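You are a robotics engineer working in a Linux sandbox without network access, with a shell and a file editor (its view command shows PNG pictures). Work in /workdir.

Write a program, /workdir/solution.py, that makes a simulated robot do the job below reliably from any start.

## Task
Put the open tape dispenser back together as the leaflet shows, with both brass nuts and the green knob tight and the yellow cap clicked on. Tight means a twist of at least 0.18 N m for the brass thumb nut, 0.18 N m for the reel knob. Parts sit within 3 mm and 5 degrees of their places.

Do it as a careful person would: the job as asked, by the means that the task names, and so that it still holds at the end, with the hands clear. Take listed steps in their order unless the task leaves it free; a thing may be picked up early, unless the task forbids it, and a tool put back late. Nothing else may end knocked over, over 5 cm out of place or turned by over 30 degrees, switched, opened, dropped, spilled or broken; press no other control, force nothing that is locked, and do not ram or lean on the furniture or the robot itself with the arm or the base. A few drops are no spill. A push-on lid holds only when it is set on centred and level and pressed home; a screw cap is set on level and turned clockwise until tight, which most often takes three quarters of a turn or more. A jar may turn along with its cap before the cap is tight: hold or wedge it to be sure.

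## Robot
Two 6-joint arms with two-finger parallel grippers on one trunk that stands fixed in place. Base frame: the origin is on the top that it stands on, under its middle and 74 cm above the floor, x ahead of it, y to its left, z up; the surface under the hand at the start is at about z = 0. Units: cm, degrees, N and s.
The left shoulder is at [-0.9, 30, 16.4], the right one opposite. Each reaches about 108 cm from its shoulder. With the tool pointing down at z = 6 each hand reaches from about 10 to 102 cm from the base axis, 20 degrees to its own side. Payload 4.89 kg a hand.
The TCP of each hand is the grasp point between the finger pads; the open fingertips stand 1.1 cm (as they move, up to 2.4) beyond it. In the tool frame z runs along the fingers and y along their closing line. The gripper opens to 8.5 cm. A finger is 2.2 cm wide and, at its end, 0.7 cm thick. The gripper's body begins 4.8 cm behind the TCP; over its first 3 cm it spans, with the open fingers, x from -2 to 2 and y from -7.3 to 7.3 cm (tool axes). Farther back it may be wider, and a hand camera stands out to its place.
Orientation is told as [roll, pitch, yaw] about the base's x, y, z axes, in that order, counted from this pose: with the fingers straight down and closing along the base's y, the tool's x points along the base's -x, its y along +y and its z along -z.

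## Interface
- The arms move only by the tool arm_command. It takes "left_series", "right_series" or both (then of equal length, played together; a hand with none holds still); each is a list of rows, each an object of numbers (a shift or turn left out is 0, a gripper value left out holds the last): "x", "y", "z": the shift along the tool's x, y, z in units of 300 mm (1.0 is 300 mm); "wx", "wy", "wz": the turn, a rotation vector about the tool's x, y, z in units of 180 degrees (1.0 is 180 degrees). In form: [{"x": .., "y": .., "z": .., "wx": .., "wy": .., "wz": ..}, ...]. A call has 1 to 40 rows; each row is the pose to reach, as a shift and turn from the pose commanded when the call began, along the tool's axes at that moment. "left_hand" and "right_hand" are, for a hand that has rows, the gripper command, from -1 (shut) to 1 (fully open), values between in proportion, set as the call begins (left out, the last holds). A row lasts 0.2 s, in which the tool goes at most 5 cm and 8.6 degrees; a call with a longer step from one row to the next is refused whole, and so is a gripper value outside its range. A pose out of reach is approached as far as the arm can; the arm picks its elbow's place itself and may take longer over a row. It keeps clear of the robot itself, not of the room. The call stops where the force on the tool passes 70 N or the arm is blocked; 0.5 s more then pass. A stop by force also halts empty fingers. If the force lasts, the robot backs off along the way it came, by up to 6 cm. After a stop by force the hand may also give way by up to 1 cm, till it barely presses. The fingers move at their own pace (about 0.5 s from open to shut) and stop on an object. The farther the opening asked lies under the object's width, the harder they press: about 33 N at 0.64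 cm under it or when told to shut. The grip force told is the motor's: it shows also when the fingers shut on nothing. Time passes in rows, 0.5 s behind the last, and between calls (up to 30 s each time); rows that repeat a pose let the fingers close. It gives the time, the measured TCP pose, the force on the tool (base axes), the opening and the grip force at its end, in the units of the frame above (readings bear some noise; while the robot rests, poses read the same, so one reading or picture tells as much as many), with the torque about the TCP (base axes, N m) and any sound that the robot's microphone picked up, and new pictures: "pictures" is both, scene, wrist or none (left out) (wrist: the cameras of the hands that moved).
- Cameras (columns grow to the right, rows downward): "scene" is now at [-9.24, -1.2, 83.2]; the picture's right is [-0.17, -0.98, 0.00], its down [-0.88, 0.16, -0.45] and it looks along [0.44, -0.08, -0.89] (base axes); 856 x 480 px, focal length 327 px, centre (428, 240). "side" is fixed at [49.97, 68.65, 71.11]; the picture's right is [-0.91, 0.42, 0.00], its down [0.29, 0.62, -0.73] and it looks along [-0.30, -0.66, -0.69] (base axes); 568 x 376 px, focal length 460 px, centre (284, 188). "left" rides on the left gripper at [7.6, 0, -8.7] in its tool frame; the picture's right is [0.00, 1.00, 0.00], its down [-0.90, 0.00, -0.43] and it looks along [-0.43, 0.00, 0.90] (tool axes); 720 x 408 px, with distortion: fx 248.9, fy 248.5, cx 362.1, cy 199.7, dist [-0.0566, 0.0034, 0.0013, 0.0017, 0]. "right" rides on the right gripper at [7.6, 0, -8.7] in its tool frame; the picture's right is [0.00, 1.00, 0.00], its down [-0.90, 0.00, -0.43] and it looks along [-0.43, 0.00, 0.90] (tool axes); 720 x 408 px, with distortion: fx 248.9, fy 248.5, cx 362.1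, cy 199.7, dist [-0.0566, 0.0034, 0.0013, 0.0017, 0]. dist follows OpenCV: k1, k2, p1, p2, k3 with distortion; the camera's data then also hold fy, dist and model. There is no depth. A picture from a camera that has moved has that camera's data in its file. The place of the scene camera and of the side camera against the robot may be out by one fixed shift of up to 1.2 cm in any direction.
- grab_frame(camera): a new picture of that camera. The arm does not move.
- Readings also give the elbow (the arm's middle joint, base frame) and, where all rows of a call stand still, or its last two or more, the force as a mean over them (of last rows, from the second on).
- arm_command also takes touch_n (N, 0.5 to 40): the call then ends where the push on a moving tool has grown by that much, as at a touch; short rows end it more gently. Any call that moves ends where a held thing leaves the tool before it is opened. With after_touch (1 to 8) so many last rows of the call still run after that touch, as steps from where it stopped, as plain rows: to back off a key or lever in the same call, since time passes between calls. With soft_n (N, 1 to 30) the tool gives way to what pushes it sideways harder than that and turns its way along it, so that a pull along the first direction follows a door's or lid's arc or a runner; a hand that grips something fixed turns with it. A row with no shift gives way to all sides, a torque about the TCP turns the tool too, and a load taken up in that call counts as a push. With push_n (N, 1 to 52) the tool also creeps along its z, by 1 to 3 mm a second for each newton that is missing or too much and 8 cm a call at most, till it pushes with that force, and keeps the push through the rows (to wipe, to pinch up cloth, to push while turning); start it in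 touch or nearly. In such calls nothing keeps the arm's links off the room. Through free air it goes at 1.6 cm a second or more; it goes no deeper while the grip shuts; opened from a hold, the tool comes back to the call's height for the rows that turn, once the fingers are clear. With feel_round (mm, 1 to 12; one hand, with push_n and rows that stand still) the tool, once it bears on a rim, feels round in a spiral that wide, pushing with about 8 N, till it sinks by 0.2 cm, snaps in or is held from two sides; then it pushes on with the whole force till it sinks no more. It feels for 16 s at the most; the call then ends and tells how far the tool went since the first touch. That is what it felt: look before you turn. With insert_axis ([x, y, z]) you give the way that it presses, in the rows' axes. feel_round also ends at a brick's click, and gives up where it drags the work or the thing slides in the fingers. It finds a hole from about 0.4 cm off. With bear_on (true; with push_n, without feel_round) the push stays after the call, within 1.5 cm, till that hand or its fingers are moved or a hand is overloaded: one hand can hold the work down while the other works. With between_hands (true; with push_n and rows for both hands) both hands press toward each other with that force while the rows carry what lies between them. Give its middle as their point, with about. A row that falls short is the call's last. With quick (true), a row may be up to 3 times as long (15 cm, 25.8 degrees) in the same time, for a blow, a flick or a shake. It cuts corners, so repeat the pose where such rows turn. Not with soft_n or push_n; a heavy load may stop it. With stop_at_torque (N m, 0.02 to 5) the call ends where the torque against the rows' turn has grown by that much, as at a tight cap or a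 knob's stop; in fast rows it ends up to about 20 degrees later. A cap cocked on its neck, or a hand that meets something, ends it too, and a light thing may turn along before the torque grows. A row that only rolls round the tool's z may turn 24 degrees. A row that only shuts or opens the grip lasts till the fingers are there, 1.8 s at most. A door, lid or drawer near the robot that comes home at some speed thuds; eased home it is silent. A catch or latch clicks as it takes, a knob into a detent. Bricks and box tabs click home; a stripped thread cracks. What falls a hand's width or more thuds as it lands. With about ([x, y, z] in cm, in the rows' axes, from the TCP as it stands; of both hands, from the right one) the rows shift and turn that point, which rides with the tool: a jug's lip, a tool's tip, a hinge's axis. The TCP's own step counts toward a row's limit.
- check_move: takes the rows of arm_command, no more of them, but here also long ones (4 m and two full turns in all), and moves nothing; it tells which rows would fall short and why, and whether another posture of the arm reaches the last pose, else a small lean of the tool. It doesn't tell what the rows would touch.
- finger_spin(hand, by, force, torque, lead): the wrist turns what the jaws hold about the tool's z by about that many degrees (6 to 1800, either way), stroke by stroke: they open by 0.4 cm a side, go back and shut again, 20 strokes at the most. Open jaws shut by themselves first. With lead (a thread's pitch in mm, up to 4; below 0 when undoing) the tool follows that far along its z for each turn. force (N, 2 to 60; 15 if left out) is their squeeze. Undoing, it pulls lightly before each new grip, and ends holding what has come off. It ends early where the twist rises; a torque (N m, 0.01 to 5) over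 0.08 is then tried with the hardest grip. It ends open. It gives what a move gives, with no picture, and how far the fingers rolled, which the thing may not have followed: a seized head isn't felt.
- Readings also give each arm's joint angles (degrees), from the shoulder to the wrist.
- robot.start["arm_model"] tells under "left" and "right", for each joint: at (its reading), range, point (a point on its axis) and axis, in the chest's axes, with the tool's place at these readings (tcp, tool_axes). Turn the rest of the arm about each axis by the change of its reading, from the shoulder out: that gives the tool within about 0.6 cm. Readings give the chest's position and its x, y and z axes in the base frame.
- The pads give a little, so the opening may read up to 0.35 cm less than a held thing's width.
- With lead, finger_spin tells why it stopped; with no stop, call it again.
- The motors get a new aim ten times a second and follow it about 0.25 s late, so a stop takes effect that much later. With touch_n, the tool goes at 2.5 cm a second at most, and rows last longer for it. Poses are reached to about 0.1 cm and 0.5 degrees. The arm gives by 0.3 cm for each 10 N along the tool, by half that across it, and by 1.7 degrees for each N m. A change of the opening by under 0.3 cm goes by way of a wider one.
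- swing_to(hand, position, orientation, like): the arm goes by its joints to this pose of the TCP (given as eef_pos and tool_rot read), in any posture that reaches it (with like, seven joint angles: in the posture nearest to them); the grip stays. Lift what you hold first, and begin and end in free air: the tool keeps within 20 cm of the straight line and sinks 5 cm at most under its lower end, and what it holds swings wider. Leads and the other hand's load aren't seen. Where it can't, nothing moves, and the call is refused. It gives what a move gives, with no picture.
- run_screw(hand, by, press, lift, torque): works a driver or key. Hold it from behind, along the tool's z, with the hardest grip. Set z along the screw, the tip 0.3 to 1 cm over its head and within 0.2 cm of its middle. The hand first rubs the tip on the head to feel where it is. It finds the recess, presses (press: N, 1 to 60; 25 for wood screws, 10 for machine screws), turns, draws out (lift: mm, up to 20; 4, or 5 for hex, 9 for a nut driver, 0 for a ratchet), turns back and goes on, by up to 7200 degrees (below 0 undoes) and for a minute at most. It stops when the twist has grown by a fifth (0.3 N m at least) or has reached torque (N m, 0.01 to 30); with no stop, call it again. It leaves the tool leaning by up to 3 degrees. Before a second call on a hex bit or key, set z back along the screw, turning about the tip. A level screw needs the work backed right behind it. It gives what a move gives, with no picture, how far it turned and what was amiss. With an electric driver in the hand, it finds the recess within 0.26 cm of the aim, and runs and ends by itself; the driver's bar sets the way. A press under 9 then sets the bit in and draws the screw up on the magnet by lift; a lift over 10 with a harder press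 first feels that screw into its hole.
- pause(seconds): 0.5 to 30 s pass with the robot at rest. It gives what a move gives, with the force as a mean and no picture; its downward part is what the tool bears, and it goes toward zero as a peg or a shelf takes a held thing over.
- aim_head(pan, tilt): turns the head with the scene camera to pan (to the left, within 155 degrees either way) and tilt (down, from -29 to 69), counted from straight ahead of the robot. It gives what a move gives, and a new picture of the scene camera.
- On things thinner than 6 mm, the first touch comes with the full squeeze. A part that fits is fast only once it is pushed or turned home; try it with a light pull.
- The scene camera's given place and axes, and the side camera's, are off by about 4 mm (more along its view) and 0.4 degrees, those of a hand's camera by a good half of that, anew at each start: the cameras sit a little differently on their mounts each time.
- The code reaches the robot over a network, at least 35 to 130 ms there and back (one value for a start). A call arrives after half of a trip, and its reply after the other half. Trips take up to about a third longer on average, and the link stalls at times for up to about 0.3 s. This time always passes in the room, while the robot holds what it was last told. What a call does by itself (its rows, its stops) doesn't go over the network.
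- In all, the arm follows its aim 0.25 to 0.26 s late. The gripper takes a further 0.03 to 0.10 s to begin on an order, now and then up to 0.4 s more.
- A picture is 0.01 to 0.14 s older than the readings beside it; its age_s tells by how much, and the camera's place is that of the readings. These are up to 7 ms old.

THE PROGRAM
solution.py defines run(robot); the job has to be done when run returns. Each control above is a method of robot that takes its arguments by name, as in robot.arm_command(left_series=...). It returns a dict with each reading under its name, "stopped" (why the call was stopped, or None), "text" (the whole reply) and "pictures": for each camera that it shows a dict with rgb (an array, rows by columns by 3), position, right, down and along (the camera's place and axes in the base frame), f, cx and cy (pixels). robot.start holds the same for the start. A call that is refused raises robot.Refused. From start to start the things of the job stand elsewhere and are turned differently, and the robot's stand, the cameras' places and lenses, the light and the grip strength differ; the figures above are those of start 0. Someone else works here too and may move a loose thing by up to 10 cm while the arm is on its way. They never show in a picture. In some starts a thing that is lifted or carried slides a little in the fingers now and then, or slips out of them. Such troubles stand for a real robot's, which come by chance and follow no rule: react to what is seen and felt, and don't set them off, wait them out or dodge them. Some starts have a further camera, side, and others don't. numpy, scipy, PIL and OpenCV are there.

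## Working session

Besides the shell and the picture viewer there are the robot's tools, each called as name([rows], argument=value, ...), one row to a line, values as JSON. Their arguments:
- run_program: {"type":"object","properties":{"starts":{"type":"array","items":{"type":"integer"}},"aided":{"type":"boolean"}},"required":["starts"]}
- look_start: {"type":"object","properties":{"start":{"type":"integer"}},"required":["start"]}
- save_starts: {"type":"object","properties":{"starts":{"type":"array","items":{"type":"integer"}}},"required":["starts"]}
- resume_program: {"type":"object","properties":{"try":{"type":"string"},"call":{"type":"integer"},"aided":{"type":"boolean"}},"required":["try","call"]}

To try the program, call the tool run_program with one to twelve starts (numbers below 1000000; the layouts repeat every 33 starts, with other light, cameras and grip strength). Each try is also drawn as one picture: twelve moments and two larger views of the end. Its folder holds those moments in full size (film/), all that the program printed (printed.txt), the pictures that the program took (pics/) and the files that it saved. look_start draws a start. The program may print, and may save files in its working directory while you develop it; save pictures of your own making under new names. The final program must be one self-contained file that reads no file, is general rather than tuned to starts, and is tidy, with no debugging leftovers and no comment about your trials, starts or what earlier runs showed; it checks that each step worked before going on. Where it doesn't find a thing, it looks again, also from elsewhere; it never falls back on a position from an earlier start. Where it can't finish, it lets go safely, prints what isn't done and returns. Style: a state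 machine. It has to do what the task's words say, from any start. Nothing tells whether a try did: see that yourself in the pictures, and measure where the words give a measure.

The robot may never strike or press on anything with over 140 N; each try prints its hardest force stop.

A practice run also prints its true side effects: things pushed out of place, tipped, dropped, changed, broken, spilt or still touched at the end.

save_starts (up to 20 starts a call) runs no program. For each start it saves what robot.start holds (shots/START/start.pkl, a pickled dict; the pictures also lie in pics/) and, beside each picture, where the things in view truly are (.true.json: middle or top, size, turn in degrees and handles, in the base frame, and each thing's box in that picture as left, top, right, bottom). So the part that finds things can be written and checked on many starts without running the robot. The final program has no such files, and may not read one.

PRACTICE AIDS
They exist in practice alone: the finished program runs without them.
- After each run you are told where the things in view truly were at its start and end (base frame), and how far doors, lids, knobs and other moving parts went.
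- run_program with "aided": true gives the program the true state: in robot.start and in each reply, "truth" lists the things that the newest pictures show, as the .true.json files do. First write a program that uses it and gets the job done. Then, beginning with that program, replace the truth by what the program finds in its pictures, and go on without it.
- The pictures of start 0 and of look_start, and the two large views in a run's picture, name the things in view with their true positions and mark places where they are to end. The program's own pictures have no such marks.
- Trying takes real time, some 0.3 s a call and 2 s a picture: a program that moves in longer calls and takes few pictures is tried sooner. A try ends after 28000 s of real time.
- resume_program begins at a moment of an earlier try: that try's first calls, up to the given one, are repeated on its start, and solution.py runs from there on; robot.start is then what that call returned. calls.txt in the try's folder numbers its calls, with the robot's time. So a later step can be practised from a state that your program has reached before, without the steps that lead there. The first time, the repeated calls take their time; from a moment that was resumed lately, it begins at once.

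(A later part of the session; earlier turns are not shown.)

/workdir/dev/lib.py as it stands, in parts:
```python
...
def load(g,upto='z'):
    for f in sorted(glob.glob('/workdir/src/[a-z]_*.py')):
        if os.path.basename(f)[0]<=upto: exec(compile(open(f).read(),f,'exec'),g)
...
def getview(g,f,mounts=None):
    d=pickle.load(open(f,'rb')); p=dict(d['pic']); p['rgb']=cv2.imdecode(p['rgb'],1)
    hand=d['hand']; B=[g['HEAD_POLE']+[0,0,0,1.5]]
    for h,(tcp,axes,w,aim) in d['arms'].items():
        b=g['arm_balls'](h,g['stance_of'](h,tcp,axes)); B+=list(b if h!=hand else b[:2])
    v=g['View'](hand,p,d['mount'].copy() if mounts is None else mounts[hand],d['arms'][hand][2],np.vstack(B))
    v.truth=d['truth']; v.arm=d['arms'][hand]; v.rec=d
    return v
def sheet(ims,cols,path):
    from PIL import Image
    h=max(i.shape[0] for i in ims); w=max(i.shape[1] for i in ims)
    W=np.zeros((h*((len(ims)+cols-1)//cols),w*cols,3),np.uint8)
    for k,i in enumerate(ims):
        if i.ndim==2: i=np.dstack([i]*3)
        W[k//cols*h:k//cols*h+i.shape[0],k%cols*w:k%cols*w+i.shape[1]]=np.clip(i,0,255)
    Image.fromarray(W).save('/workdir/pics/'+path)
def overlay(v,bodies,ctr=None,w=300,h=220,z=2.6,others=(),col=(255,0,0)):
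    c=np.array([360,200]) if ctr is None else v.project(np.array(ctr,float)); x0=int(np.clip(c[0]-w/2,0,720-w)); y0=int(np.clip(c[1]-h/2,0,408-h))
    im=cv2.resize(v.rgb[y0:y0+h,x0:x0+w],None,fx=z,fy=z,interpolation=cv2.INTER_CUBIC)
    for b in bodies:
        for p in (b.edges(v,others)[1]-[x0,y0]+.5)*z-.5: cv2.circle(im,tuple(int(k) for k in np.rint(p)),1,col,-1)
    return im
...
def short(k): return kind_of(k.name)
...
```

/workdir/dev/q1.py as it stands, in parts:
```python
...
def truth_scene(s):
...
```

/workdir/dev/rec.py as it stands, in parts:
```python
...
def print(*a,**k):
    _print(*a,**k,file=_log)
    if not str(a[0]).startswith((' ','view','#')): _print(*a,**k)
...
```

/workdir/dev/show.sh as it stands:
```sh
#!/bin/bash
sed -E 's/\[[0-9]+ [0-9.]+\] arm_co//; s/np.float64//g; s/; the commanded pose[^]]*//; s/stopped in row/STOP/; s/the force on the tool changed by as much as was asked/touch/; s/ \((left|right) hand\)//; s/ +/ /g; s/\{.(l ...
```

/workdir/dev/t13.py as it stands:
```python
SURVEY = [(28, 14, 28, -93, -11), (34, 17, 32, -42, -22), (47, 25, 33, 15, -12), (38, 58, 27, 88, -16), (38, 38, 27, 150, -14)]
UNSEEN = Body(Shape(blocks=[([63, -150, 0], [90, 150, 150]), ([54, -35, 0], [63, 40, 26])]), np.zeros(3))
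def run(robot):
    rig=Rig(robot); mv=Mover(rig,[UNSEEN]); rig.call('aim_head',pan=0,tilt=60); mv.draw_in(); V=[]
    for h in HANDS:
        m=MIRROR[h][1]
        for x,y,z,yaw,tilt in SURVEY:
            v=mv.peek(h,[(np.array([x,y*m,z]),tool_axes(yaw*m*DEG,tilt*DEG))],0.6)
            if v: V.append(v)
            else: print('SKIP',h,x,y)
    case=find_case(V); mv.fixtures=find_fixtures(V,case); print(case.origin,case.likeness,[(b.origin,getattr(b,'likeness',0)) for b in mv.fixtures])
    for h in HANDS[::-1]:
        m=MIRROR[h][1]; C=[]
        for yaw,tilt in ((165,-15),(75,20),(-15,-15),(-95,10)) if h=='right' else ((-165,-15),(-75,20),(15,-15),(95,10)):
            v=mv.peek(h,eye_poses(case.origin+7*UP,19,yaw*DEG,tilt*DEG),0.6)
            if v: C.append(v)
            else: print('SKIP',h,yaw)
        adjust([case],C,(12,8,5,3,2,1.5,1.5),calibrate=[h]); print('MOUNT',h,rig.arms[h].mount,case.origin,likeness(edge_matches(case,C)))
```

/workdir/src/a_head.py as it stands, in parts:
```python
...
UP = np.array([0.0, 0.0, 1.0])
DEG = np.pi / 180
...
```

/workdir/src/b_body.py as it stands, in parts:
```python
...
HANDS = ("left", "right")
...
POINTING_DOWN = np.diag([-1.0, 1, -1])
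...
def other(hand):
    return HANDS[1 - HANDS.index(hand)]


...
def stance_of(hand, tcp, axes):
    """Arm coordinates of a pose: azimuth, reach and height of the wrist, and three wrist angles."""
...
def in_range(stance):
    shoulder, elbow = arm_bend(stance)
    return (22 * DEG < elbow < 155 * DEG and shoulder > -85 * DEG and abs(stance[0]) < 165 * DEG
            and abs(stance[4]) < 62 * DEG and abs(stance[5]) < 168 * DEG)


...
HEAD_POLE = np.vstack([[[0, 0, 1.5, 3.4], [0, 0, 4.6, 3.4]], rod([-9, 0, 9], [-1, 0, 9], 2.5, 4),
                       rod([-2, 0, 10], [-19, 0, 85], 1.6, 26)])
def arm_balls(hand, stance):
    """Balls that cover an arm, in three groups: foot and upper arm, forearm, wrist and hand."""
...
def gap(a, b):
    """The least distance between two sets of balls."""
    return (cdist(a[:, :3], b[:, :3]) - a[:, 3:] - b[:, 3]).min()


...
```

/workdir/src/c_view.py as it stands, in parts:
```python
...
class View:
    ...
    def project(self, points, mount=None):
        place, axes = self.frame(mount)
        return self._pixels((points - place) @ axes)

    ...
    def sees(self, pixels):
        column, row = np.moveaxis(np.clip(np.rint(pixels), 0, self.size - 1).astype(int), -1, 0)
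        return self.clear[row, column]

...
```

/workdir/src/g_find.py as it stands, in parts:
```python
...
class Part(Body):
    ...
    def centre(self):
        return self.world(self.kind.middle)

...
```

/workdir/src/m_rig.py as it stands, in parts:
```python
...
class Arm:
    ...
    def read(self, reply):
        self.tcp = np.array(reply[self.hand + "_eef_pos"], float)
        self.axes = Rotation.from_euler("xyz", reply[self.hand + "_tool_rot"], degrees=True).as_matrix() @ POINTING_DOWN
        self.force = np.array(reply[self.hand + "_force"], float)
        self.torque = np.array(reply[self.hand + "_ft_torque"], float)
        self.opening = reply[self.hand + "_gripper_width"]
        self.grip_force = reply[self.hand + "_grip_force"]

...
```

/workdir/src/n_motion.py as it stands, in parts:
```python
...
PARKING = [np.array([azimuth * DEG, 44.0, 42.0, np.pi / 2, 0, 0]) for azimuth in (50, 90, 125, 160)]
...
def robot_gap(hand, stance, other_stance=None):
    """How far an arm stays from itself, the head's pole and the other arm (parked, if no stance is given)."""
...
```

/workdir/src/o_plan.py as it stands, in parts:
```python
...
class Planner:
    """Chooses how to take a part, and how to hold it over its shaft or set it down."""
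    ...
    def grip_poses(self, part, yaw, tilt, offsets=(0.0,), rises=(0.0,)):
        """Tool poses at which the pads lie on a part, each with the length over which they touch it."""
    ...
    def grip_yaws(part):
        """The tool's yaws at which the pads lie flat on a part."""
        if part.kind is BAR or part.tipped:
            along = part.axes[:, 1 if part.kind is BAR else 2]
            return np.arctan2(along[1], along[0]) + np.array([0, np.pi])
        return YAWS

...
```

View /workdir/pics/a.png

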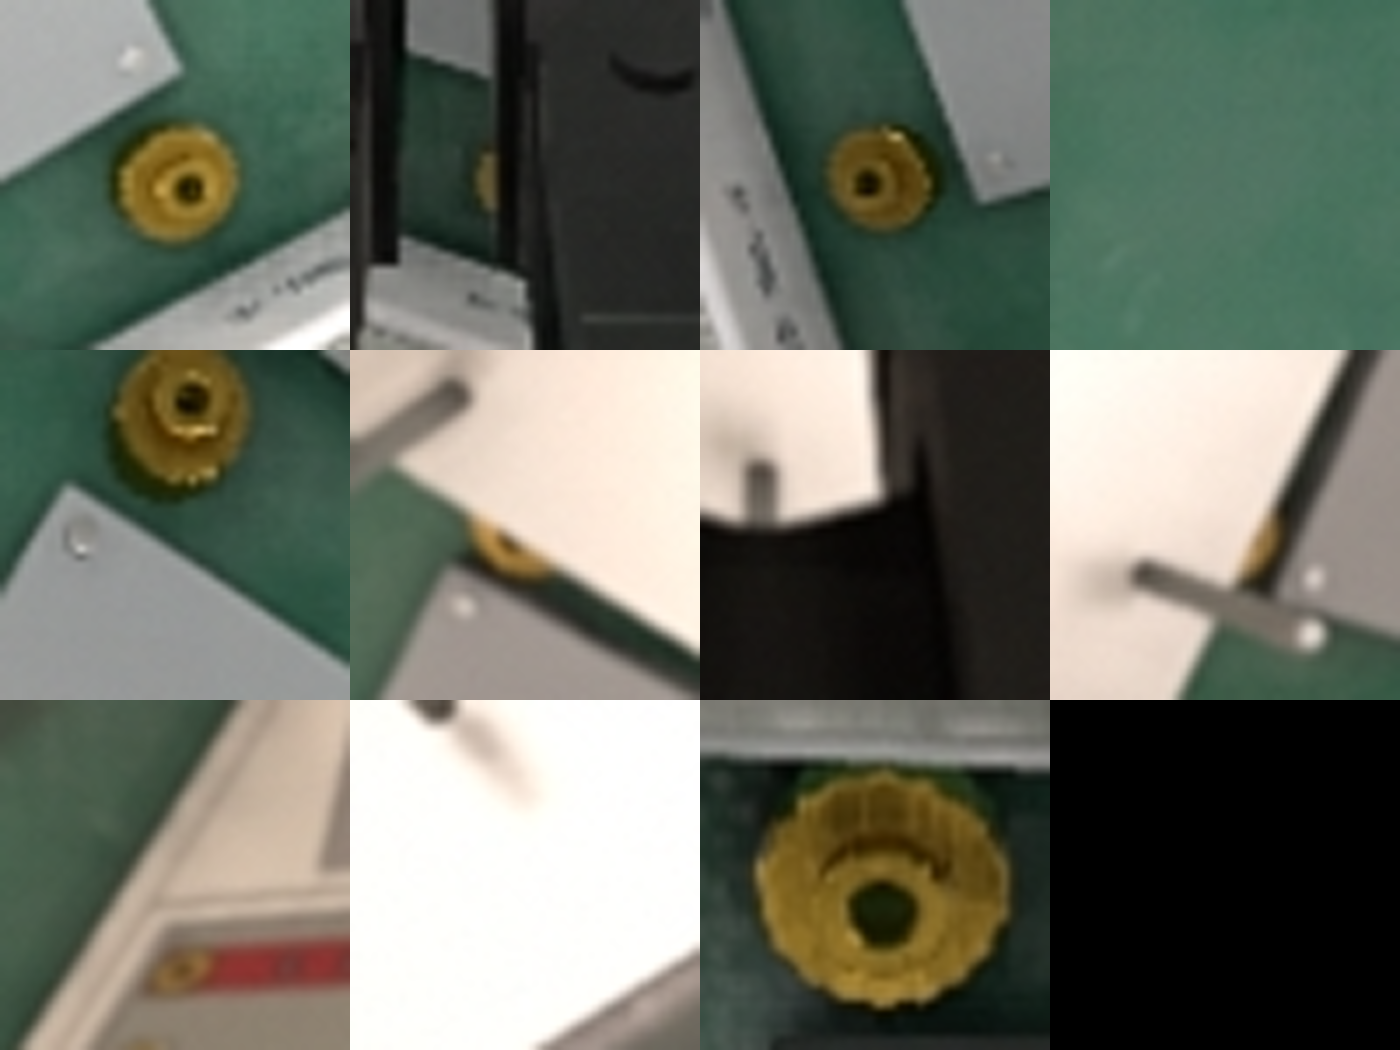

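View /workdir/pics/leaf1.png

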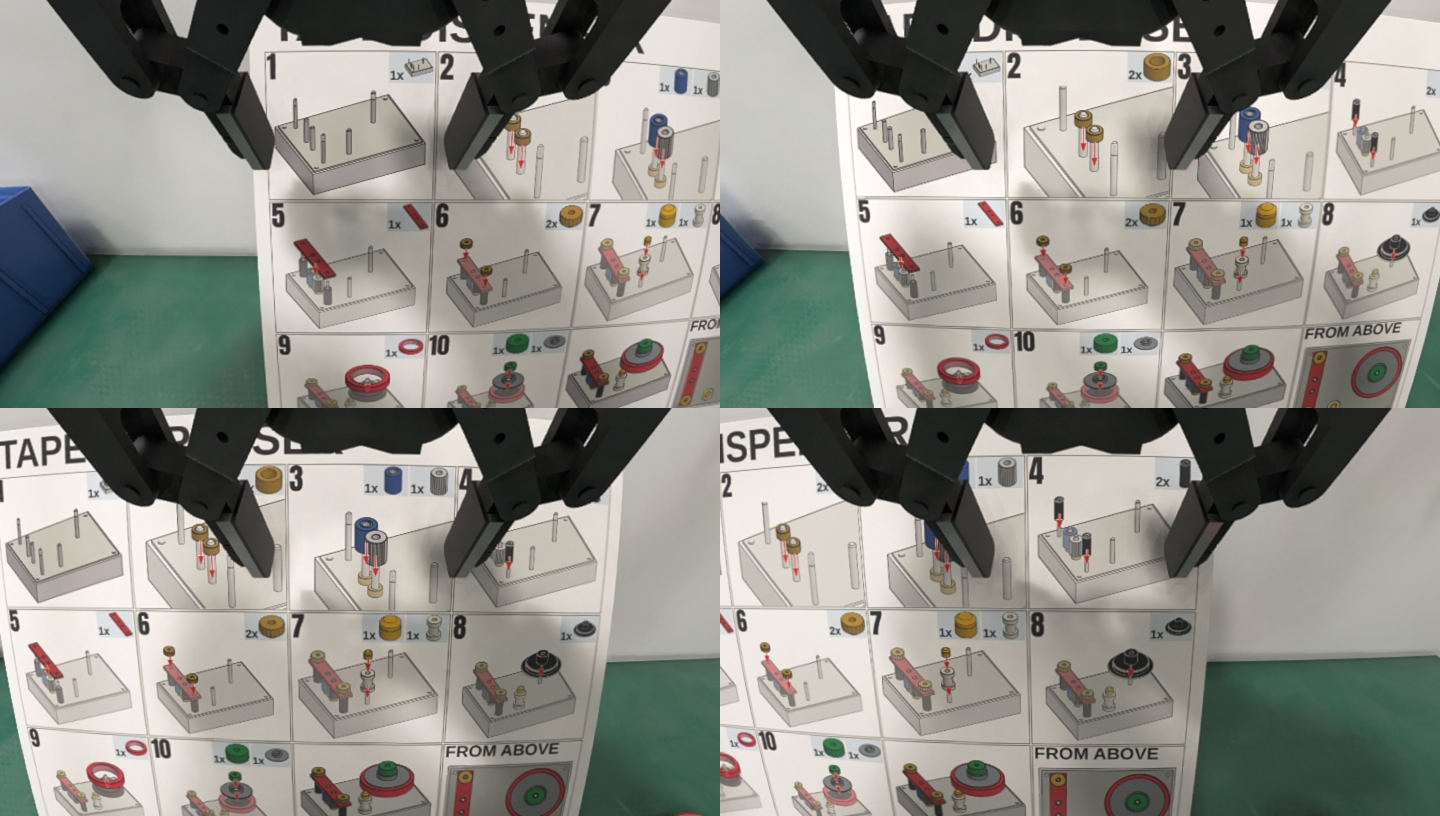

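```bash
cd /workdir; cat > dev/n2.py <<'E'
import sys; sys.path[:0]=['/workdir/dev']
import lib; lib.load(globals(),'g')
from lib import *
import glob
out=[]
for run in sorted(glob.glob('runs/026_*')):
    for f in sorted(glob.glob(run+'/v*.pkl')):
        d=pickle.load(open(f,'rb'))
        for t in d['truth'] or []:
            if 'knob' in t['name']:
                c=np.array(t['centre']); o=np.array(d['pic']['position'])-c; el=np.degrees(np.arctan2(o[2],np.hypot(*o[:2]))); dist=np.linalg.norm(o)
                if c[2]<3 and el<50 and dist<24: out.append((dist+el/4,f,c,el,dist,t))
out.sort(key=lambda t:t[0]); ims=[]
print(out[0][-1])
for _,f,c,el,dist,t in out[:30]:
    v=getview(globals(),f); p=v.project(c)
    if not v.sees(p) or not(40<p[0]<680 and 30<p[1]<378): continue
    print(f,round(el),round(dist),c)
    ims.append(overlay(v,[],c,80,80,4.5))
    if len(ims)==8: break
sheet(ims,4,'a.png')
E
python3 dev/n2.py
```

```text
{'name': 'reel knob', 'centre': [38.7, -4.0, 0.8], 'size': [3.5, 3.5, 1.6], 'yaw': 98.0, 'tilt': 0, 'foot_top_z': [0.0, 1.6]}
runs/026_start17/v090.pkl 17 15 [38.7 -4.   0.8]
runs/026_start17/v089.pkl 32 17 [38.7 -4.   0.8]
runs/026_start9/v061.pkl 43 16 [37.7  7.3  0.8]
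runs/026_start11/v069.pkl 35 18 [ 46.4 -26.6   0.8]
runs/026_start9/v077.pkl 39 21 [37.7  7.3  0.8]
runs/026_start11/v068.pkl 46 22 [ 46.4 -26.6   0.8]
runs/026_start7/v095.pkl 44 23 [ 24.6 -45.1   0.8]
runs/026_start9/v076.pkl 46 24 [37.7  7.3  0.8]
```

View /workdir/pics/a.png

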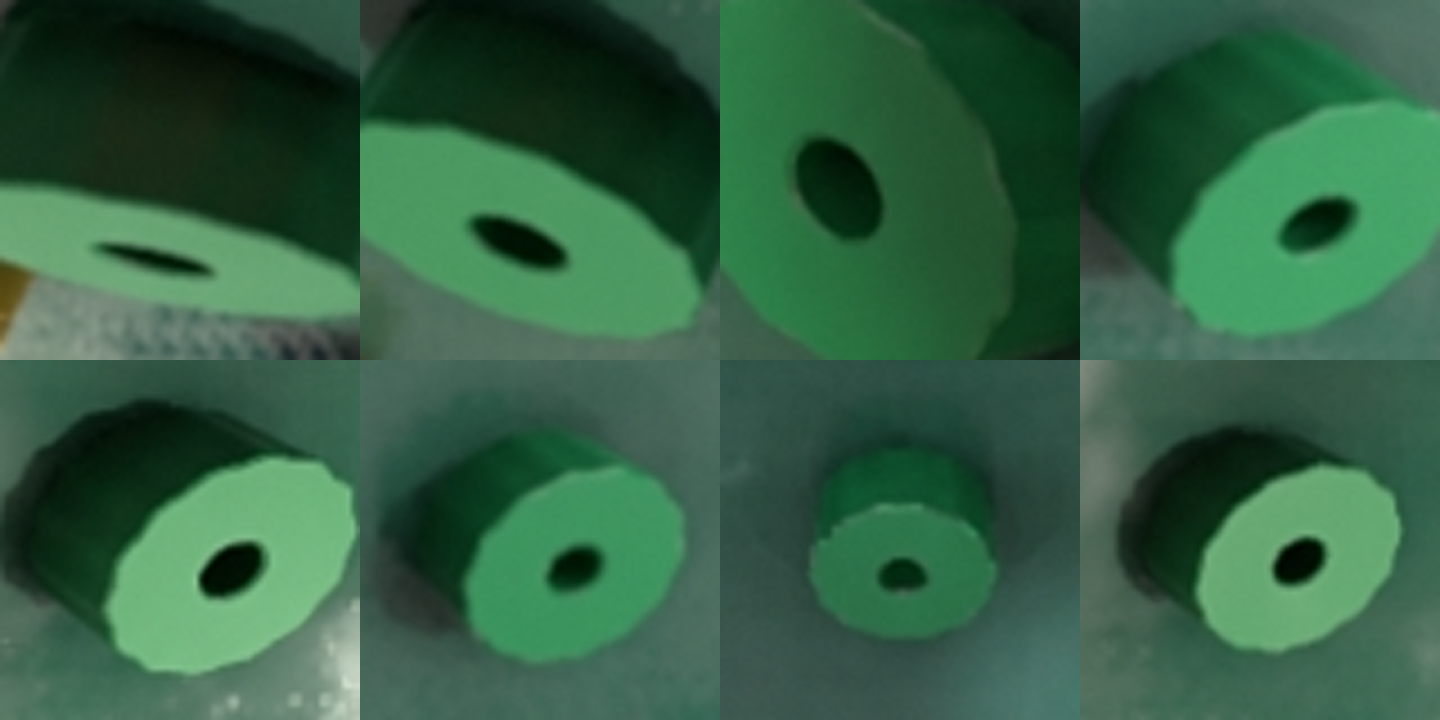

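```bash
cd /workdir; for s in 18 30 19; do echo == $s; grep -n -B4 -A1 "No way" runs/026_start$s/log.txt | head -24 | dev/show.sh /dev/stdin 420; done
```

```text
== 18
75-## 57 133 CHOOSE bush on the feed shaft
76-## 57 133 APPROACH bush on the feed shaft
77- 143.1 l n40 -> [-30.91 69.52 34.3 ] [0.0, 0.2, 159.8] F[0.9 -0.4 0.2] T[0.02 0. 0.02] w3.01 g0 
78- 149.6 r n32 h0.08 -> [15.51 35.16 13.33] [-0.4, -11.7, 90.6] F[-1. -0.5 0.7] T[-0.02 0.03 -0.01] w4.62 g0 ['the left upper arm leant on something, up to 6 N', 'stops so far: 1', "STOP 30: the arm was blocked (arm near the robot's body)]
79:No way in approach: STOP 30: the arm was blocked (arm near the robot's body)
80-## 59 150 SURVEY bush on the feed shaft
--
103-## 80 192 CHOOSE bush on the feed shaft
104-## 80 192 APPROACH bush on the feed shaft
105- 227.2 l n22 -> [-30.65 69.9 34.01] [-0.2, 0.1, 159.8] F[-0.3 0.8 -0.6] T[-0.01 0.02 0.01] w0.64 g0 ['stops so far: 1']
106- 234.2 r n34 h0.08 -> [15.95 35.07 13.67] [-0.1, -11.9, 90.0] F[0.1 0.3 1.4] T[0. -0.01 0.01] w4.60 g0 ['stops so far: 2', "STOP 32: the arm was blocked (arm near the robot's body)]
107:No way in approach: STOP 32: the arm was blocked (arm near the robot's body)
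108-## 82 234 SURVEY bush on the feed shaft
--
131-## 103 275 CHOOSE bush on the feed shaft
132-## 103 275 APPROACH bush on the feed shaft
133- 310.5 l n22 -> [-30.78 69.87 34.18] [-0.4, -0.1, 159.9] F[-0.2 0. 0.8] T[0.01 -0.02 0.02] w0.64 g0 ['stops so far: 2']
134- 317.9 r n36 h0.08 -> [15.86 35.18 12.44] [-0.3, -11.7, 90.2] F[0. -0.9 -0.1] T[0. -0.01 -0.01] w4.62 g0 ['stops so far: 3', "STOP 35: the arm was blocked (arm near the robot's body)]
135:No way in approach: STOP 35: the arm was blocked (arm near the robot's body)
136-## 105 318 SURVEY bush on the feed shaft
--
159-## 126 360 CHOOSE bush on the feed shaft
160-## 126 360 APPROACH bush on the feed shaft
161- 395.8 l n24 -> [-30.71 69.72 34.22] [-0.7, -0.2, 159.7] F[0.1 0.1 0. ] T[-0.01 -0.04 0. ] w0.64 g0 ['stops so far: 3']
== 30
162-## 109 249 CHOOSE feed roller on the feed shaft
163-## 109 249 APPROACH feed roller on the feed shaft
164- 256.4 l n29 -> [-8.31 85.49 34.16] [-0.4, 0.2, 125.0] F[0. 0.5 -0.9] T[0. -0.02 0.01] w3.75 g0 
165- 262.8 r n32 h0.26 -> [11.63 31.63 14.05] [-0.1, -0.1, 74.8] F[0. 0.4 -0.6] T[0. 0. 0.01] w5.40 g0 ['right hand out of reach, approached as far as the arm can: row 29 (row 29: the arm would meet the other arm; short by 2.5 cm and 0.0 degrees)']
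166:No way in approach: out of reach
167-## 111 263 SURVEY feed roller on the feed shaft
--
190-## 132 304 CHOOSE feed roller on the feed shaft
191-## 132 304 APPROACH feed roller on the feed shaft
192- 337.4 l n17 -> [-8.27 85.49 34.38] [0.0, 0.0, 125.1] F[0.5 0.7 -0.2] T[0.04 -0.04 0. ] w0.52 g0 
193- 343.8 r n32 h0.26 -> [11.33 31.35 13.85] [-0.3, -0.2, 74.9] F[-0.2 -0.1 -0.4] T[-0.02 0. -0.01] w5.37 g0 ['right hand out of reach, approached as far as the arm can: row 29 (row 29: the arm would meet the other arm; short by 2.1 cm and 0.0 degrees)']
194:No way in approach: out of reach
195-## 134 344 SURVEY feed roller on the feed shaft
--
218-## 155 385 CHOOSE feed roller on the feed shaft
219-## 155 385 APPROACH feed roller on the feed shaft
220- 415.0 l n17 -> [-8.54 85.57 34.24] [-0.1, 0.0, 125.2] F[0.7 -0.4 0.4] T[-0.01 0.05 -0.02] w0.52 g0 
221- 421.8 r n34 h0.26 -> [11.69 31.29 13.59] [0.0, 0.3, 75.1] F[0.1 -0.6 -0.7] T[0. 0.01 -0.02] w5.33 g0 ['right hand out of reach, approached as far as the arm can: row 31 (row 31: the arm would meet the other arm; short by 2.0 cm and 0.0 degrees)']
222:No way in approach: out of reach
223-## 157 422 SURVEY feed roller on the feed shaft
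--
246-## 178 465 CHOOSE feed roller on the feed shaft
247-## 178 465 APPROACH feed roller on the feed shaft
248- 498.7 l n19 -> [-8.23 85.62 34.15] [-0.1, 0.0, 124.8] F[-0.5 -0.1 -0.4] T[-0.03 0.03 0. ] w0.52 g0 
== 19
497-## 326 908 CHOOSE cap on the guide shaft
498-## 326 908 APPROACH cap on the guide shaft
499- 928.7 r n19 -> [-8.3 -85.77 34.4 ] [-0.1, -0.1, -124.8] F[-0.3 0.8 -0.4] T[0.03 -0.01 0.01] w0.60 g0 
500- 934.4 l n28 h0.08 -> [11.03 -29.91 10.24] [0.0, -0.2, -74.9] F[-0.5 0.9 -0.5] T[-0.01 0.03 -0.02] w4.61 g0 ['left hand out of reach, approached as far as the arm can: row 26 (row 26: the arm would meet the other arm; short by 2.3 cm and 0.0 degrees)']
501:No way in approach: out of reach
502-## 328 934 SURVEY cap on the guide shaft
--
559-## 375 1047 CHOOSE cap on the guide shaft
560-## 375 1047 APPROACH cap on the guide shaft
561- 1081.4 r n17 -> [-8.28 -85.6 34.32] [-0.1, -0.3, -124.8] F[1.1 -0.3 0.1] T[0. 0.04 0.01] w0.60 g0 
562- 1087.8 l n31 h0.08 -> [10.91 -29.96 11.16] [0.0, -0.1, -75.2] F[0.2 -0.3 0.3] T[0.03 0.01 0. ] w4.60 g0 ['left hand out of reach, approached as far as the arm can: row 29 (row 29: the arm would meet the other arm; short by 3.2 cm and 0.0 degrees)']
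563:No way in approach: out of reach
564-## 377 1088 SURVEY cap on the guide shaft
--
586-## 397 1121 CHOOSE cap on the guide shaft
587-## 397 1121 APPROACH cap on the guide shaft
588- 1155.0 r n19 -> [-8.25 -85.8 34.49] [0.2, 0.0, -124.9] F[-0.1 0.6 0.4] T[-0.05 0.01 0.03] w0.60 g0 
589- 1161.1 l n30 h0.08 -> [10.82 -29.83 10.54] [-0.2, 0.1, -75.1] F[-0.4 0.6 0.3] T[0.01 0.02 -0.03] w4.62 g0 ['left hand out of reach, approached as far as the arm can: row 28 (row 28: the arm would meet the other arm; short by 2.8 cm and 0.0 degrees)']
590:No way in approach: out of reach
591-Giving up: survey was tried too often.
```

```bash
cd /workdir; cat > dev/n3.py <<'E'
import sys; sys.path[:0]=['/workdir/dev']
import lib; lib.load(globals(),'p')
from lib import *
def P(p,r): return np.array(p),Rotation.from_euler('xyz',r,degrees=True).as_matrix()@POINTING_DOWN
for hand,pose,park in (('right',P([15.51,35.16,13.33],[-.4,-11.7,90.6]),3),('right',P([15.95,35.07,13.67],[-.1,-11.9,90]),3),('right',P([11.63,31.63,14.05],[0,0,74.8]),2),('left',P([11.03,-29.91,10.24],[0,0,-74.9]),2)):
    for dz in (4,2,0,-2,-4,-8):
        s=stance_of(hand,pose[0]+dz*UP,pose[1]); u,f,l=arm_balls(hand,s); O=np.vstack(arm_balls(other(hand),PARKING[park])); A=np.vstack([u[5:],f,l])
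        D=cdist(A[:,:3],O[:,:3])-A[:,3:]-O[:,3]; i,j=np.unravel_index(D.argmin(),D.shape)
        print(hand,dz,'gap %.1f'%robot_gap(hand,s,PARKING[park]),'other %.1f'%D.min(),i-len(A),j,'pole %.1f'%gap(A,HEAD_POLE), s[3:]/DEG)
E
python3 dev/n3.py; sed -n 1,40p runs/026_start18/printed.txt | cut -c1-200
```

```text
right 4 gap 1.5 other 1.5 -7 4 pole 8.9 [ 78.768  -3.322 -18.197]
right 2 gap 0.9 other 0.9 -7 4 pole 8.5 [ 78.768  -3.322 -18.197]
right 0 gap 0.6 other 0.6 -7 4 pole 8.1 [ 78.768  -3.322 -18.197]
right -2 gap 0.8 other 0.8 -7 4 pole 7.7 [ 78.768  -3.322 -18.197]
right -4 gap 0.6 other 0.6 -7 3 pole 7.2 [ 78.768  -3.322 -18.197]
right -8 gap 0.7 other 0.7 -7 2 pole 6.3 [ 78.768  -3.322 -18.197]
right 4 gap 1.9 other 1.9 -7 4 pole 9.0 [ 78.661  -3.637 -18.028]
right 2 gap 1.3 other 1.3 -7 4 pole 8.7 [ 78.661  -3.637 -18.028]
right 0 gap 1.0 other 1.0 -7 4 pole 8.3 [ 78.661  -3.637 -18.028]
right -2 gap 1.0 other 1.0 -7 4 pole 7.9 [ 78.661  -3.637 -18.028]
right -4 gap 1.0 other 1.0 -7 3 pole 7.4 [ 78.661  -3.637 -18.028]
right -8 gap 1.0 other 1.0 -7 2 pole 6.5 [ 78.661  -3.637 -18.028]
right 4 gap 1.7 other 1.7 -7 4 pole 8.5 [90.     0.     0.412]
right 2 gap 0.9 other 0.9 -7 4 pole 8.1 [90.     0.     0.412]
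right 0 gap 0.4 other 0.4 -7 4 pole 7.7 [90.     0.     0.412]
right -2 gap 0.4 other 0.4 -7 4 pole 7.3 [90.     0.     0.412]
right -4 gap 0.4 other 0.4 -1 4 pole 6.9 [90.     0.     0.412]
right -8 gap 0.5 other 0.5 -1 3 pole 5.8 [90.     0.     0.412]
left 4 gap 2.1 other 2.1 -6 4 pole 8.9 [90.     0.     0.426]
left 2 gap 1.6 other 1.6 -1 4 pole 8.4 [90.     0.     0.426]
left 0 gap 1.3 other 1.3 -1 4 pole 7.9 [90.     0.     0.426]
left -2 gap 1.4 other 1.4 -1 4 pole 7.4 [90.     0.     0.426]
left -4 gap 1.3 other 1.3 -1 3 pole 6.8 [90.     0.     0.426]
left -8 gap 1.4 other 1.4 -1 2 pole 5.6 [90.     0.     0.426]
No way in approach: stopped in row 30 (right hand): the arm was blocked (arm near the robot's body); the commanded pose is now the measured one
No way in approach: stopped in row 32 (right hand): the arm was blocked (arm near the robot's body); the commanded pose is now the measured one
No way in approach: stopped in row 35 (right hand): the arm was blocked (arm near the robot's body); the commanded pose is now the measured one
No way in approach: stopped in row 29 (right hand): the arm was blocked (arm near the robot's body); the commanded pose is now the measured one
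No way in approach: stopped in row 35 (right hand): the arm was blocked (arm near the robot's body); the commanded pose is now the measured one
No way in approach: stopped in row 31 (right hand): the arm was blocked (arm near the robot's body); the commanded pose is now the measured one
No way in approach: stopped in row 31 (right hand): the arm was blocked (arm near the robot's body); the commanded pose is now the measured one
Giving up: survey was tried too often.
Not done: bush on the feed shaft; pinch roller on the pinch shaft; feed roller on the feed shaft; sleeve on the pinch-side stud; sleeve on the feed-side stud; bridge bar on the row of shafts; thumb nu
```

View /workdir/runs/026_start18/film.png

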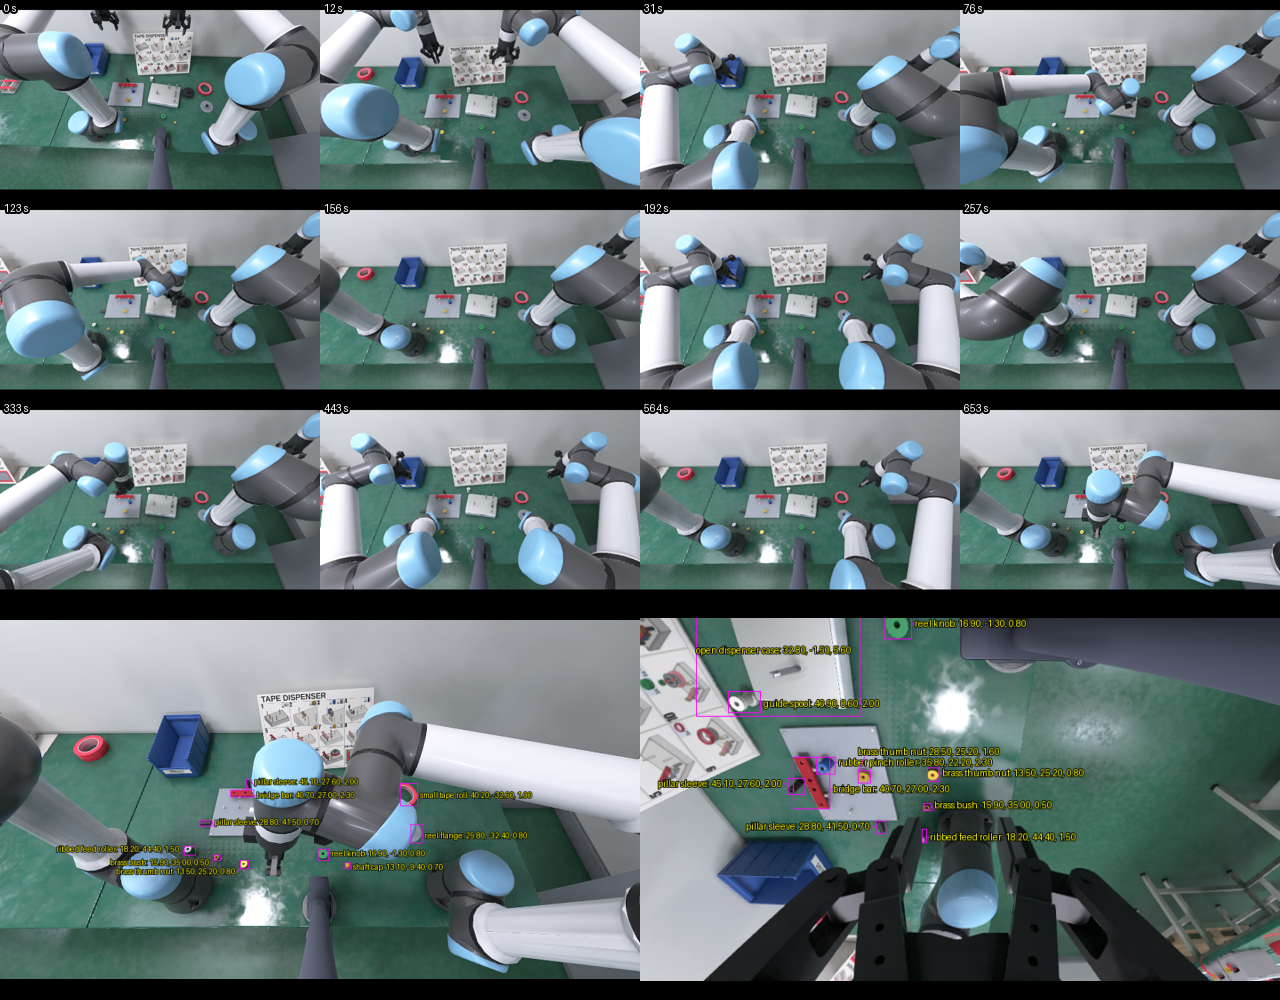

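```bash
cd /workdir; cat dev/q1.py; cat dev/fake.py; cat truthlib.py; ls shots | tr '\n' ' '; ls runs | tr '\n' ' '
```

```text
import sys; sys.path[:0]=['/workdir/dev','/workdir']
import lib,truthlib,time,json,glob
lib.load(globals(),'o')
KINDS={lib.short(s.kind):s.kind for s in STEPS}
def truth_scene(s):
    T=truthlib.things(s); U=[]
    for t in T:
        if not any(u['name']==t['name'] and np.linalg.norm(np.subtract(u['centre'],t['centre']))<.5 for u in U): U.append(t)
    c=[t for t in U if 'case' in t['name']][0]; bar=[t for t in U if 'bar' in t['name']][0]; lf=[t for t in U if 'leaflet' in t['name']]
    case=Body(CASE,[*c['centre'][:2],0],turn(c['yaw']*DEG*UP)); A=turn(bar['yaw']*DEG*UP)
    fx=[Body(TRAY,np.array([*bar['centre'][:2],0])-6.8*A[:,0],A),Body(LEAFLET,[45 if s==19 else 53,lf[0]['centre'][1] if lf else 0,0])]
    S=Scene(case,fx)
    for t in U:
        k=lib.kind_of(t['name'])
        if k in KINDS and abs(t['centre'][1])<64:
            yaw=t['yaw']*DEG
            if t['tilt']>5: yaw+=LY
            S.parts.append(Part(KINDS[k],np.array(t['centre'],float),turn(yaw*UP)@turn([0,t['tilt']*DEG*(t['tilt']>5),0])))
    return S,lf
LY=0
if __name__=='__main__':
  for s in map(int,sys.argv[1:]):
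    S=truth_scene(s)[0] if s<33 else lib.scene(globals(),'023_start%d'%s)[0]; P=Planner(S); out=[]; t0=time.time()
    for st in STEPS:
        c=[p for p in S.parts if p.kind is st.kind]
        if not c: out.append('NOTRUTH '+lib.short(st.kind)); S.add_to_case(st); continue
        p=c[0]; g=P.straight_grip(p,st)
        if g is None:
            g=P.any_grip(p)
            if g is None: out.append(('FAIL',lib.short(p.kind),p.centre))
            else:
                pose=g.pose(p); r=P.resting_place(g,p)
                out.append((lib.short(p.kind),p.centre.round(),round(p.tilt/DEG),g.hand[0],'t',round(np.arcsin(-pose[1][2,0])/DEG),round(P.resting_tilt(g)[0]/DEG),bool(P.resting_tilt(g)[1]),None if r is None else r[0].round()))
        elif 0 and g.opening<p.kind.width+1: out.append(('narrow',lib.short(p.kind)))
        S.parts.remove(p); S.add_to_case(st)
    print(s,round(time.time()-t0),str(out).replace('array','').replace("'",''),flush=True)
"""kinematic stand-in: checks that routes exist (no pictures)"""
import sys; sys.path[:0]=['/workdir/dev','/workdir']
import lib,pickle,truthlib,time
lib.load(globals(),'n')
class FakeRig(Rig):
    def follow(self,paths,openings=None,**k):
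        for h,p in paths.items():
            A=self.arms[h]; A.aim=p[-1]; A.tcp,A.axes=p[-1]
            if openings and openings.get(h) is not None: A.opening=openings[h]
        self.rows=getattr(self,'rows',0)+max(map(len,paths.values()))+3
        return {'complete':True}
    def look(self,h): return 1
class R: pass
def fake(s):
    r=R(); r.start=pickle.load(open(f'/workdir/shots/{s}/start.pkl','rb')); return FakeRig(r)
if __name__=='__main__':
  exec(open('/workdir/dev/t13.py').read())
  for s in range(33):
    t=time.time(); rig=fake(s); mv=Mover(rig,[UNSEEN]); mv.draw_in(); o=[]
    for h in HANDS:
        m=MIRROR[h][1]
        for x,y,z,yaw,tilt in SURVEY: o.append(mv.peek(h,[(np.array([x,y*m,z]),tool_axes(yaw*m*DEG,tilt*DEG))],0.6) or 0)
    c=[t for t in truthlib.things(s) if 'case' in t['name']][0]['centre']; mv.fixtures=[Body(LEAFLET,[45 if s==19 else 53,0,0])]
    for h in HANDS[::-1]:
        for yaw,tilt in ((165,-15),(75,20),(-15,-15),(-95,10)) if h=='right' else ((-165,-15),(-75,20),(15,-15),(95,10)):
            o.append(mv.peek(h,eye_poses(np.array([*c[:2],7]),19,yaw*DEG,tilt*DEG),0.6) or 0)
    print(s,''.join(map(str,o)),rig.rows//5,round(time.time()-t,1),end=' | ')
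import json,glob
def things(s):
    T={}
    for f in glob.glob(f'/workdir/shots/{s}/pics/*.true.json'):
        for t in json.load(open(f))['things']:
            T[(t['name'],tuple(t['centre']))]=t
    return [T[k] for k in sorted(T)]
0 1 10 11 12 13 14 15 16 17 18 19 2 20 21 22 23 24 25 26 27 28 29 3 30 31 32 4 5 6 7 8 9 003_start0 004_start0 005_start0 006_start0 006_start1 006_start17 006_start26 006_start3 006_start9 007_start10 008_start10 009_start10 010_start10 011_start10 012_start10 013_start10 014_start10 015_start10 016_start10 017_start10 018_start10 019_start10 020_start10 021_start10 022_start10 023_start33 023_start36 023_start38 023_start40 023_start42 023_start44 023_start50 023_start51 023_start52 023_start54 023_start59 023_start63 024_start0 024_start10 024_start2 025_start10 026_start0 026_start11 026_start17 026_start18 026_start19 026_start21 026_start26 026_start3 026_start30 026_start5 026_start7 026_start9 
```

```bash
cd /workdir; cat > dev/n4.py <<'E'
exec(open('/workdir/dev/q1.py').read().split("if __name__")[0])
for s in range(33):
    S=truth_scene(s)[0]; P=Planner(S)
    for p in S.parts:
        d=min(np.hypot(p.centre[0]-6,abs(p.centre[1])-42),np.hypot(*p.centre[:2])+6)
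        if d<17:
            out=[]
            for hand in HANDS:
              for tl in ((0,),(12,-12),(24,-24),(32,-32),(39,-40)):
                best=(-9,)
                for yaw in P.grip_yaws(p):
                    for t in tl:
                        pose=next(P.grip_poses(p,yaw,t*DEG))[0]; st=stance_of(hand,*pose)
                        if in_range(st): best=max(best,(round(min(robot_gap(hand,st+[0,0,r,0,0,0],pk) for r in (0,6,12) for pk in PARKING[2:3]),1),round(yaw/DEG),t))
                out.append(best[0])
            print(s,lib.short(p.kind),p.centre[:2],round(p.tilt/DEG),'d %.0f'%d,np.array(out).reshape(2,-1).tolist())
E
python3 dev/n4.py
```

```text
0 knob [ 22.  -42.9] 0 d 16 [[-4.4, -1.7, 0.2, 1.3, 1.5], [-9.0, -9.0, 5.5, 7.2, 7.6]]
1 bush [ 6.5 28.9] 0 d 13 [[-9.0, -9.0, -9.0, 4.4, 5.0], [1.7, 3.1, 4.5, 4.8, 5.1]]
1 sleeve [20.2 35.1] 0 d 16 [[-9.0, -9.0, 4.8, 6.4, 7.2], [1.9, 3.5, 5.4, 6.0, 6.1]]
1 feed [15.6 54.2] 0 d 16 [[-9.0, -9.0, 4.7, 6.3, 7.0], [-9.0, -9.0, -8.9, -7.5, -6.7]]
4 nut [ 9.7 -3.9] 0 d 16 [[3.3, 5.3, 6.0, 6.2, 6.5], [3.3, 5.3, 6.0, 6.2, 6.5]]
4 knob [ 17.9 -31.4] 0 d 16 [[3.6, 5.1, 7.1, 7.4, 7.6], [-9.0, -9.0, 5.4, 7.1, 7.6]]
5 feed [17.7 45.1] 0 d 12 [[-9.0, -9.0, -9.0, 2.5, 3.7], [-9.0, -5.2, -3.5, -3.3, -3.1]]
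6 flange [  9.1 -29.6] 0 d 13 [[1.3, 2.7, 4.1, 4.3, 4.6], [-9.0, -9.0, -9.0, 3.8, 4.6]]
7 nut [18.6 33. ] 0 d 15 [[-9.0, -9.0, 4.8, 6.6, 7.2], [2.7, 4.3, 6.5, 7.0, 7.3]]
7 pinch [5.7 7.6] 0 d 16 [[2.7, 4.3, 4.9, 5.0, 5.2], [2.7, 4.3, 4.9, 5.1, 5.3]]
10 sleeve [ 8.1 28.3] 0 d 14 [[-9.0, -9.0, -9.0, 4.3, 5.3], [2.1, 3.6, 5.1, 5.2, 5.4]]
10 flange [ 15.2 -27.9] 0 d 17 [[5.2, 6.5, 8.1, 8.3, 8.6], [-9.0, -9.0, 6.4, 8.1, 8.5]]
12 flange [ 18.6 -52.1] 0 d 16 [[-9.0, -9.0, -7.6, -7.0, -6.6], [-9.0, -9.0, 5.6, 7.2, 7.9]]
13 nut [13.8 27.7] 0 d 16 [[-9.0, -9.0, 5.8, 7.5, 8.0], [4.7, 6.1, 7.6, 7.8, 8.1]]
17 sleeve [21.7 44.6] 90 d 16 [[-9.0, -9.0, -9.0, -9.0, -9.0], [-5.8, -3.3, -1.5, -0.9, -0.5]]
17 feed [16.3 28.6] 0 d 17 [[-9.0, -9.0, 6.2, 7.7, 8.4], [5.0, 6.6, 8.0, 8.2, 8.4]]
18 bush [15.9 35. ] 0 d 12 [[-9.0, -9.0, -9.0, 3.2, 4.1], [-0.4, 1.1, 3.4, 3.8, 4.1]]
18 feed [18.2 44.4] 0 d 12 [[-9.0, -9.0, -9.0, 3.1, 4.0], [-6.8, -4.5, -2.8, -2.5, -2.3]]
20 spool [ 18.6 -37.9] 0 d 13 [[-1.4, 0.1, 1.9, 2.6, 2.6], [-9.0, -9.0, -9.0, 3.5, 4.0]]
22 pinch [21.3 35.3] 0 d 17 [[-9.0, -9.0, 6.0, 7.6, 8.1], [2.2, 4.0, 6.0, 6.6, 6.8]]
23 spool [ 15.7 -28.5] 0 d 17 [[4.9, 6.2, 7.3, 7.3, 7.4], [-9.0, -9.0, 5.6, 7.0, 7.4]]
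23 pinch [15.2 28.6] 0 d 16 [[-9.0, -9.0, 5.5, 7.1, 7.7], [4.5, 5.9, 7.4, 7.6, 7.8]]
24 nut [16.3 30.4] 0 d 16 [[-9.0, -9.0, 4.9, 6.6, 7.3], [3.4, 5.2, 6.8, 7.0, 7.3]]
24 flange [ 18.  -32.9] 0 d 15 [[2.5, 4.0, 6.2, 6.6, 6.8], [-9.0, -9.0, -9.0, 6.1, 6.8]]
25 flange [ 20.6 -47.8] 0 d 16 [[-9.0, -6.0, -4.2, -3.4, -3.2], [-9.0, -9.0, 5.1, 6.8, 7.5]]
26 flange [ 21.  -41.4] 0 d 15 [[-3.5, -1.2, 1.0, 1.8, 2.1], [-9.0, -9.0, -9.0, 6.1, 6.8]]
26 feed [17.7 30.6] 0 d 16 [[-9.0, -9.0, 5.6, 7.2, 7.8], [4.0, 5.7, 7.5, 7.7, 7.9]]
27 sleeve [15.7 29.4] 0 d 16 [[-9.0, -9.0, 4.9, 6.5, 7.3], [4.0, 5.6, 7.1, 7.2, 7.3]]
28 sleeve [13.9 28.9] 0 d 15 [[-9.0, -9.0, 4.2, 5.9, 6.7], [3.8, 4.8, 6.5, 6.6, 6.8]]
28 knob [ 18.5 -37. ] 0 d 13 [[-0.8, 0.9, 3.1, 4.0, 4.2], [-9.0, -9.0, -9.0, 4.4, 5.1]]
29 sleeve [16.3 47.9] 0 d 12 [[-9.0, -9.0, -9.0, 2.0, 3.3], [-9.0, -7.0, -6.7, -6.6, -6.5]]
29 feed [20.4 36.5] 0 d 15 [[-9.0, -9.0, 4.5, 6.2, 7.0], [0.9, 2.4, 4.4, 5.1, 5.2]]
29 pinch [12.2 29.6] 0 d 14 [[-9.0, -9.0, -9.0, 4.6, 5.4], [2.3, 3.7, 5.1, 5.2, 5.4]]
30 flange [ 17.6 -31.1] 0 d 16 [[3.6, 5.3, 7.2, 7.4, 7.7], [-9.0, -9.0, 5.4, 7.1, 7.6]]
30 feed [11.5 31.3] 0 d 12 [[-9.0, -9.0, -9.0, 2.3, 3.6], [0.6, 1.9, 3.3, 3.5, 3.6]]
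31 bush [19. 40.] 0 d 13 [[-9.0, -9.0, -9.0, 4.3, 5.1], [-2.7, -1.0, 1.2, 2.1, 2.4]]
31 flange [  4.2 -26.2] 0 d 16 [[4.1, 5.7, 7.0, 7.1, 7.3], [-9.0, -9.0, 5.3, 7.0, 7.5]]
31 knob [ 7.4 -5.5] 0 d 15 [[2.2, 4.0, 4.7, 4.9, 5.2], [2.2, 4.0, 4.7, 4.9, 5.2]]
32 nut [18.7 38.6] 0 d 13 [[-9.0, -9.0, -9.0, 4.2, 4.9], [-1.9, -0.1, 2.0, 2.8, 3.1]]
```

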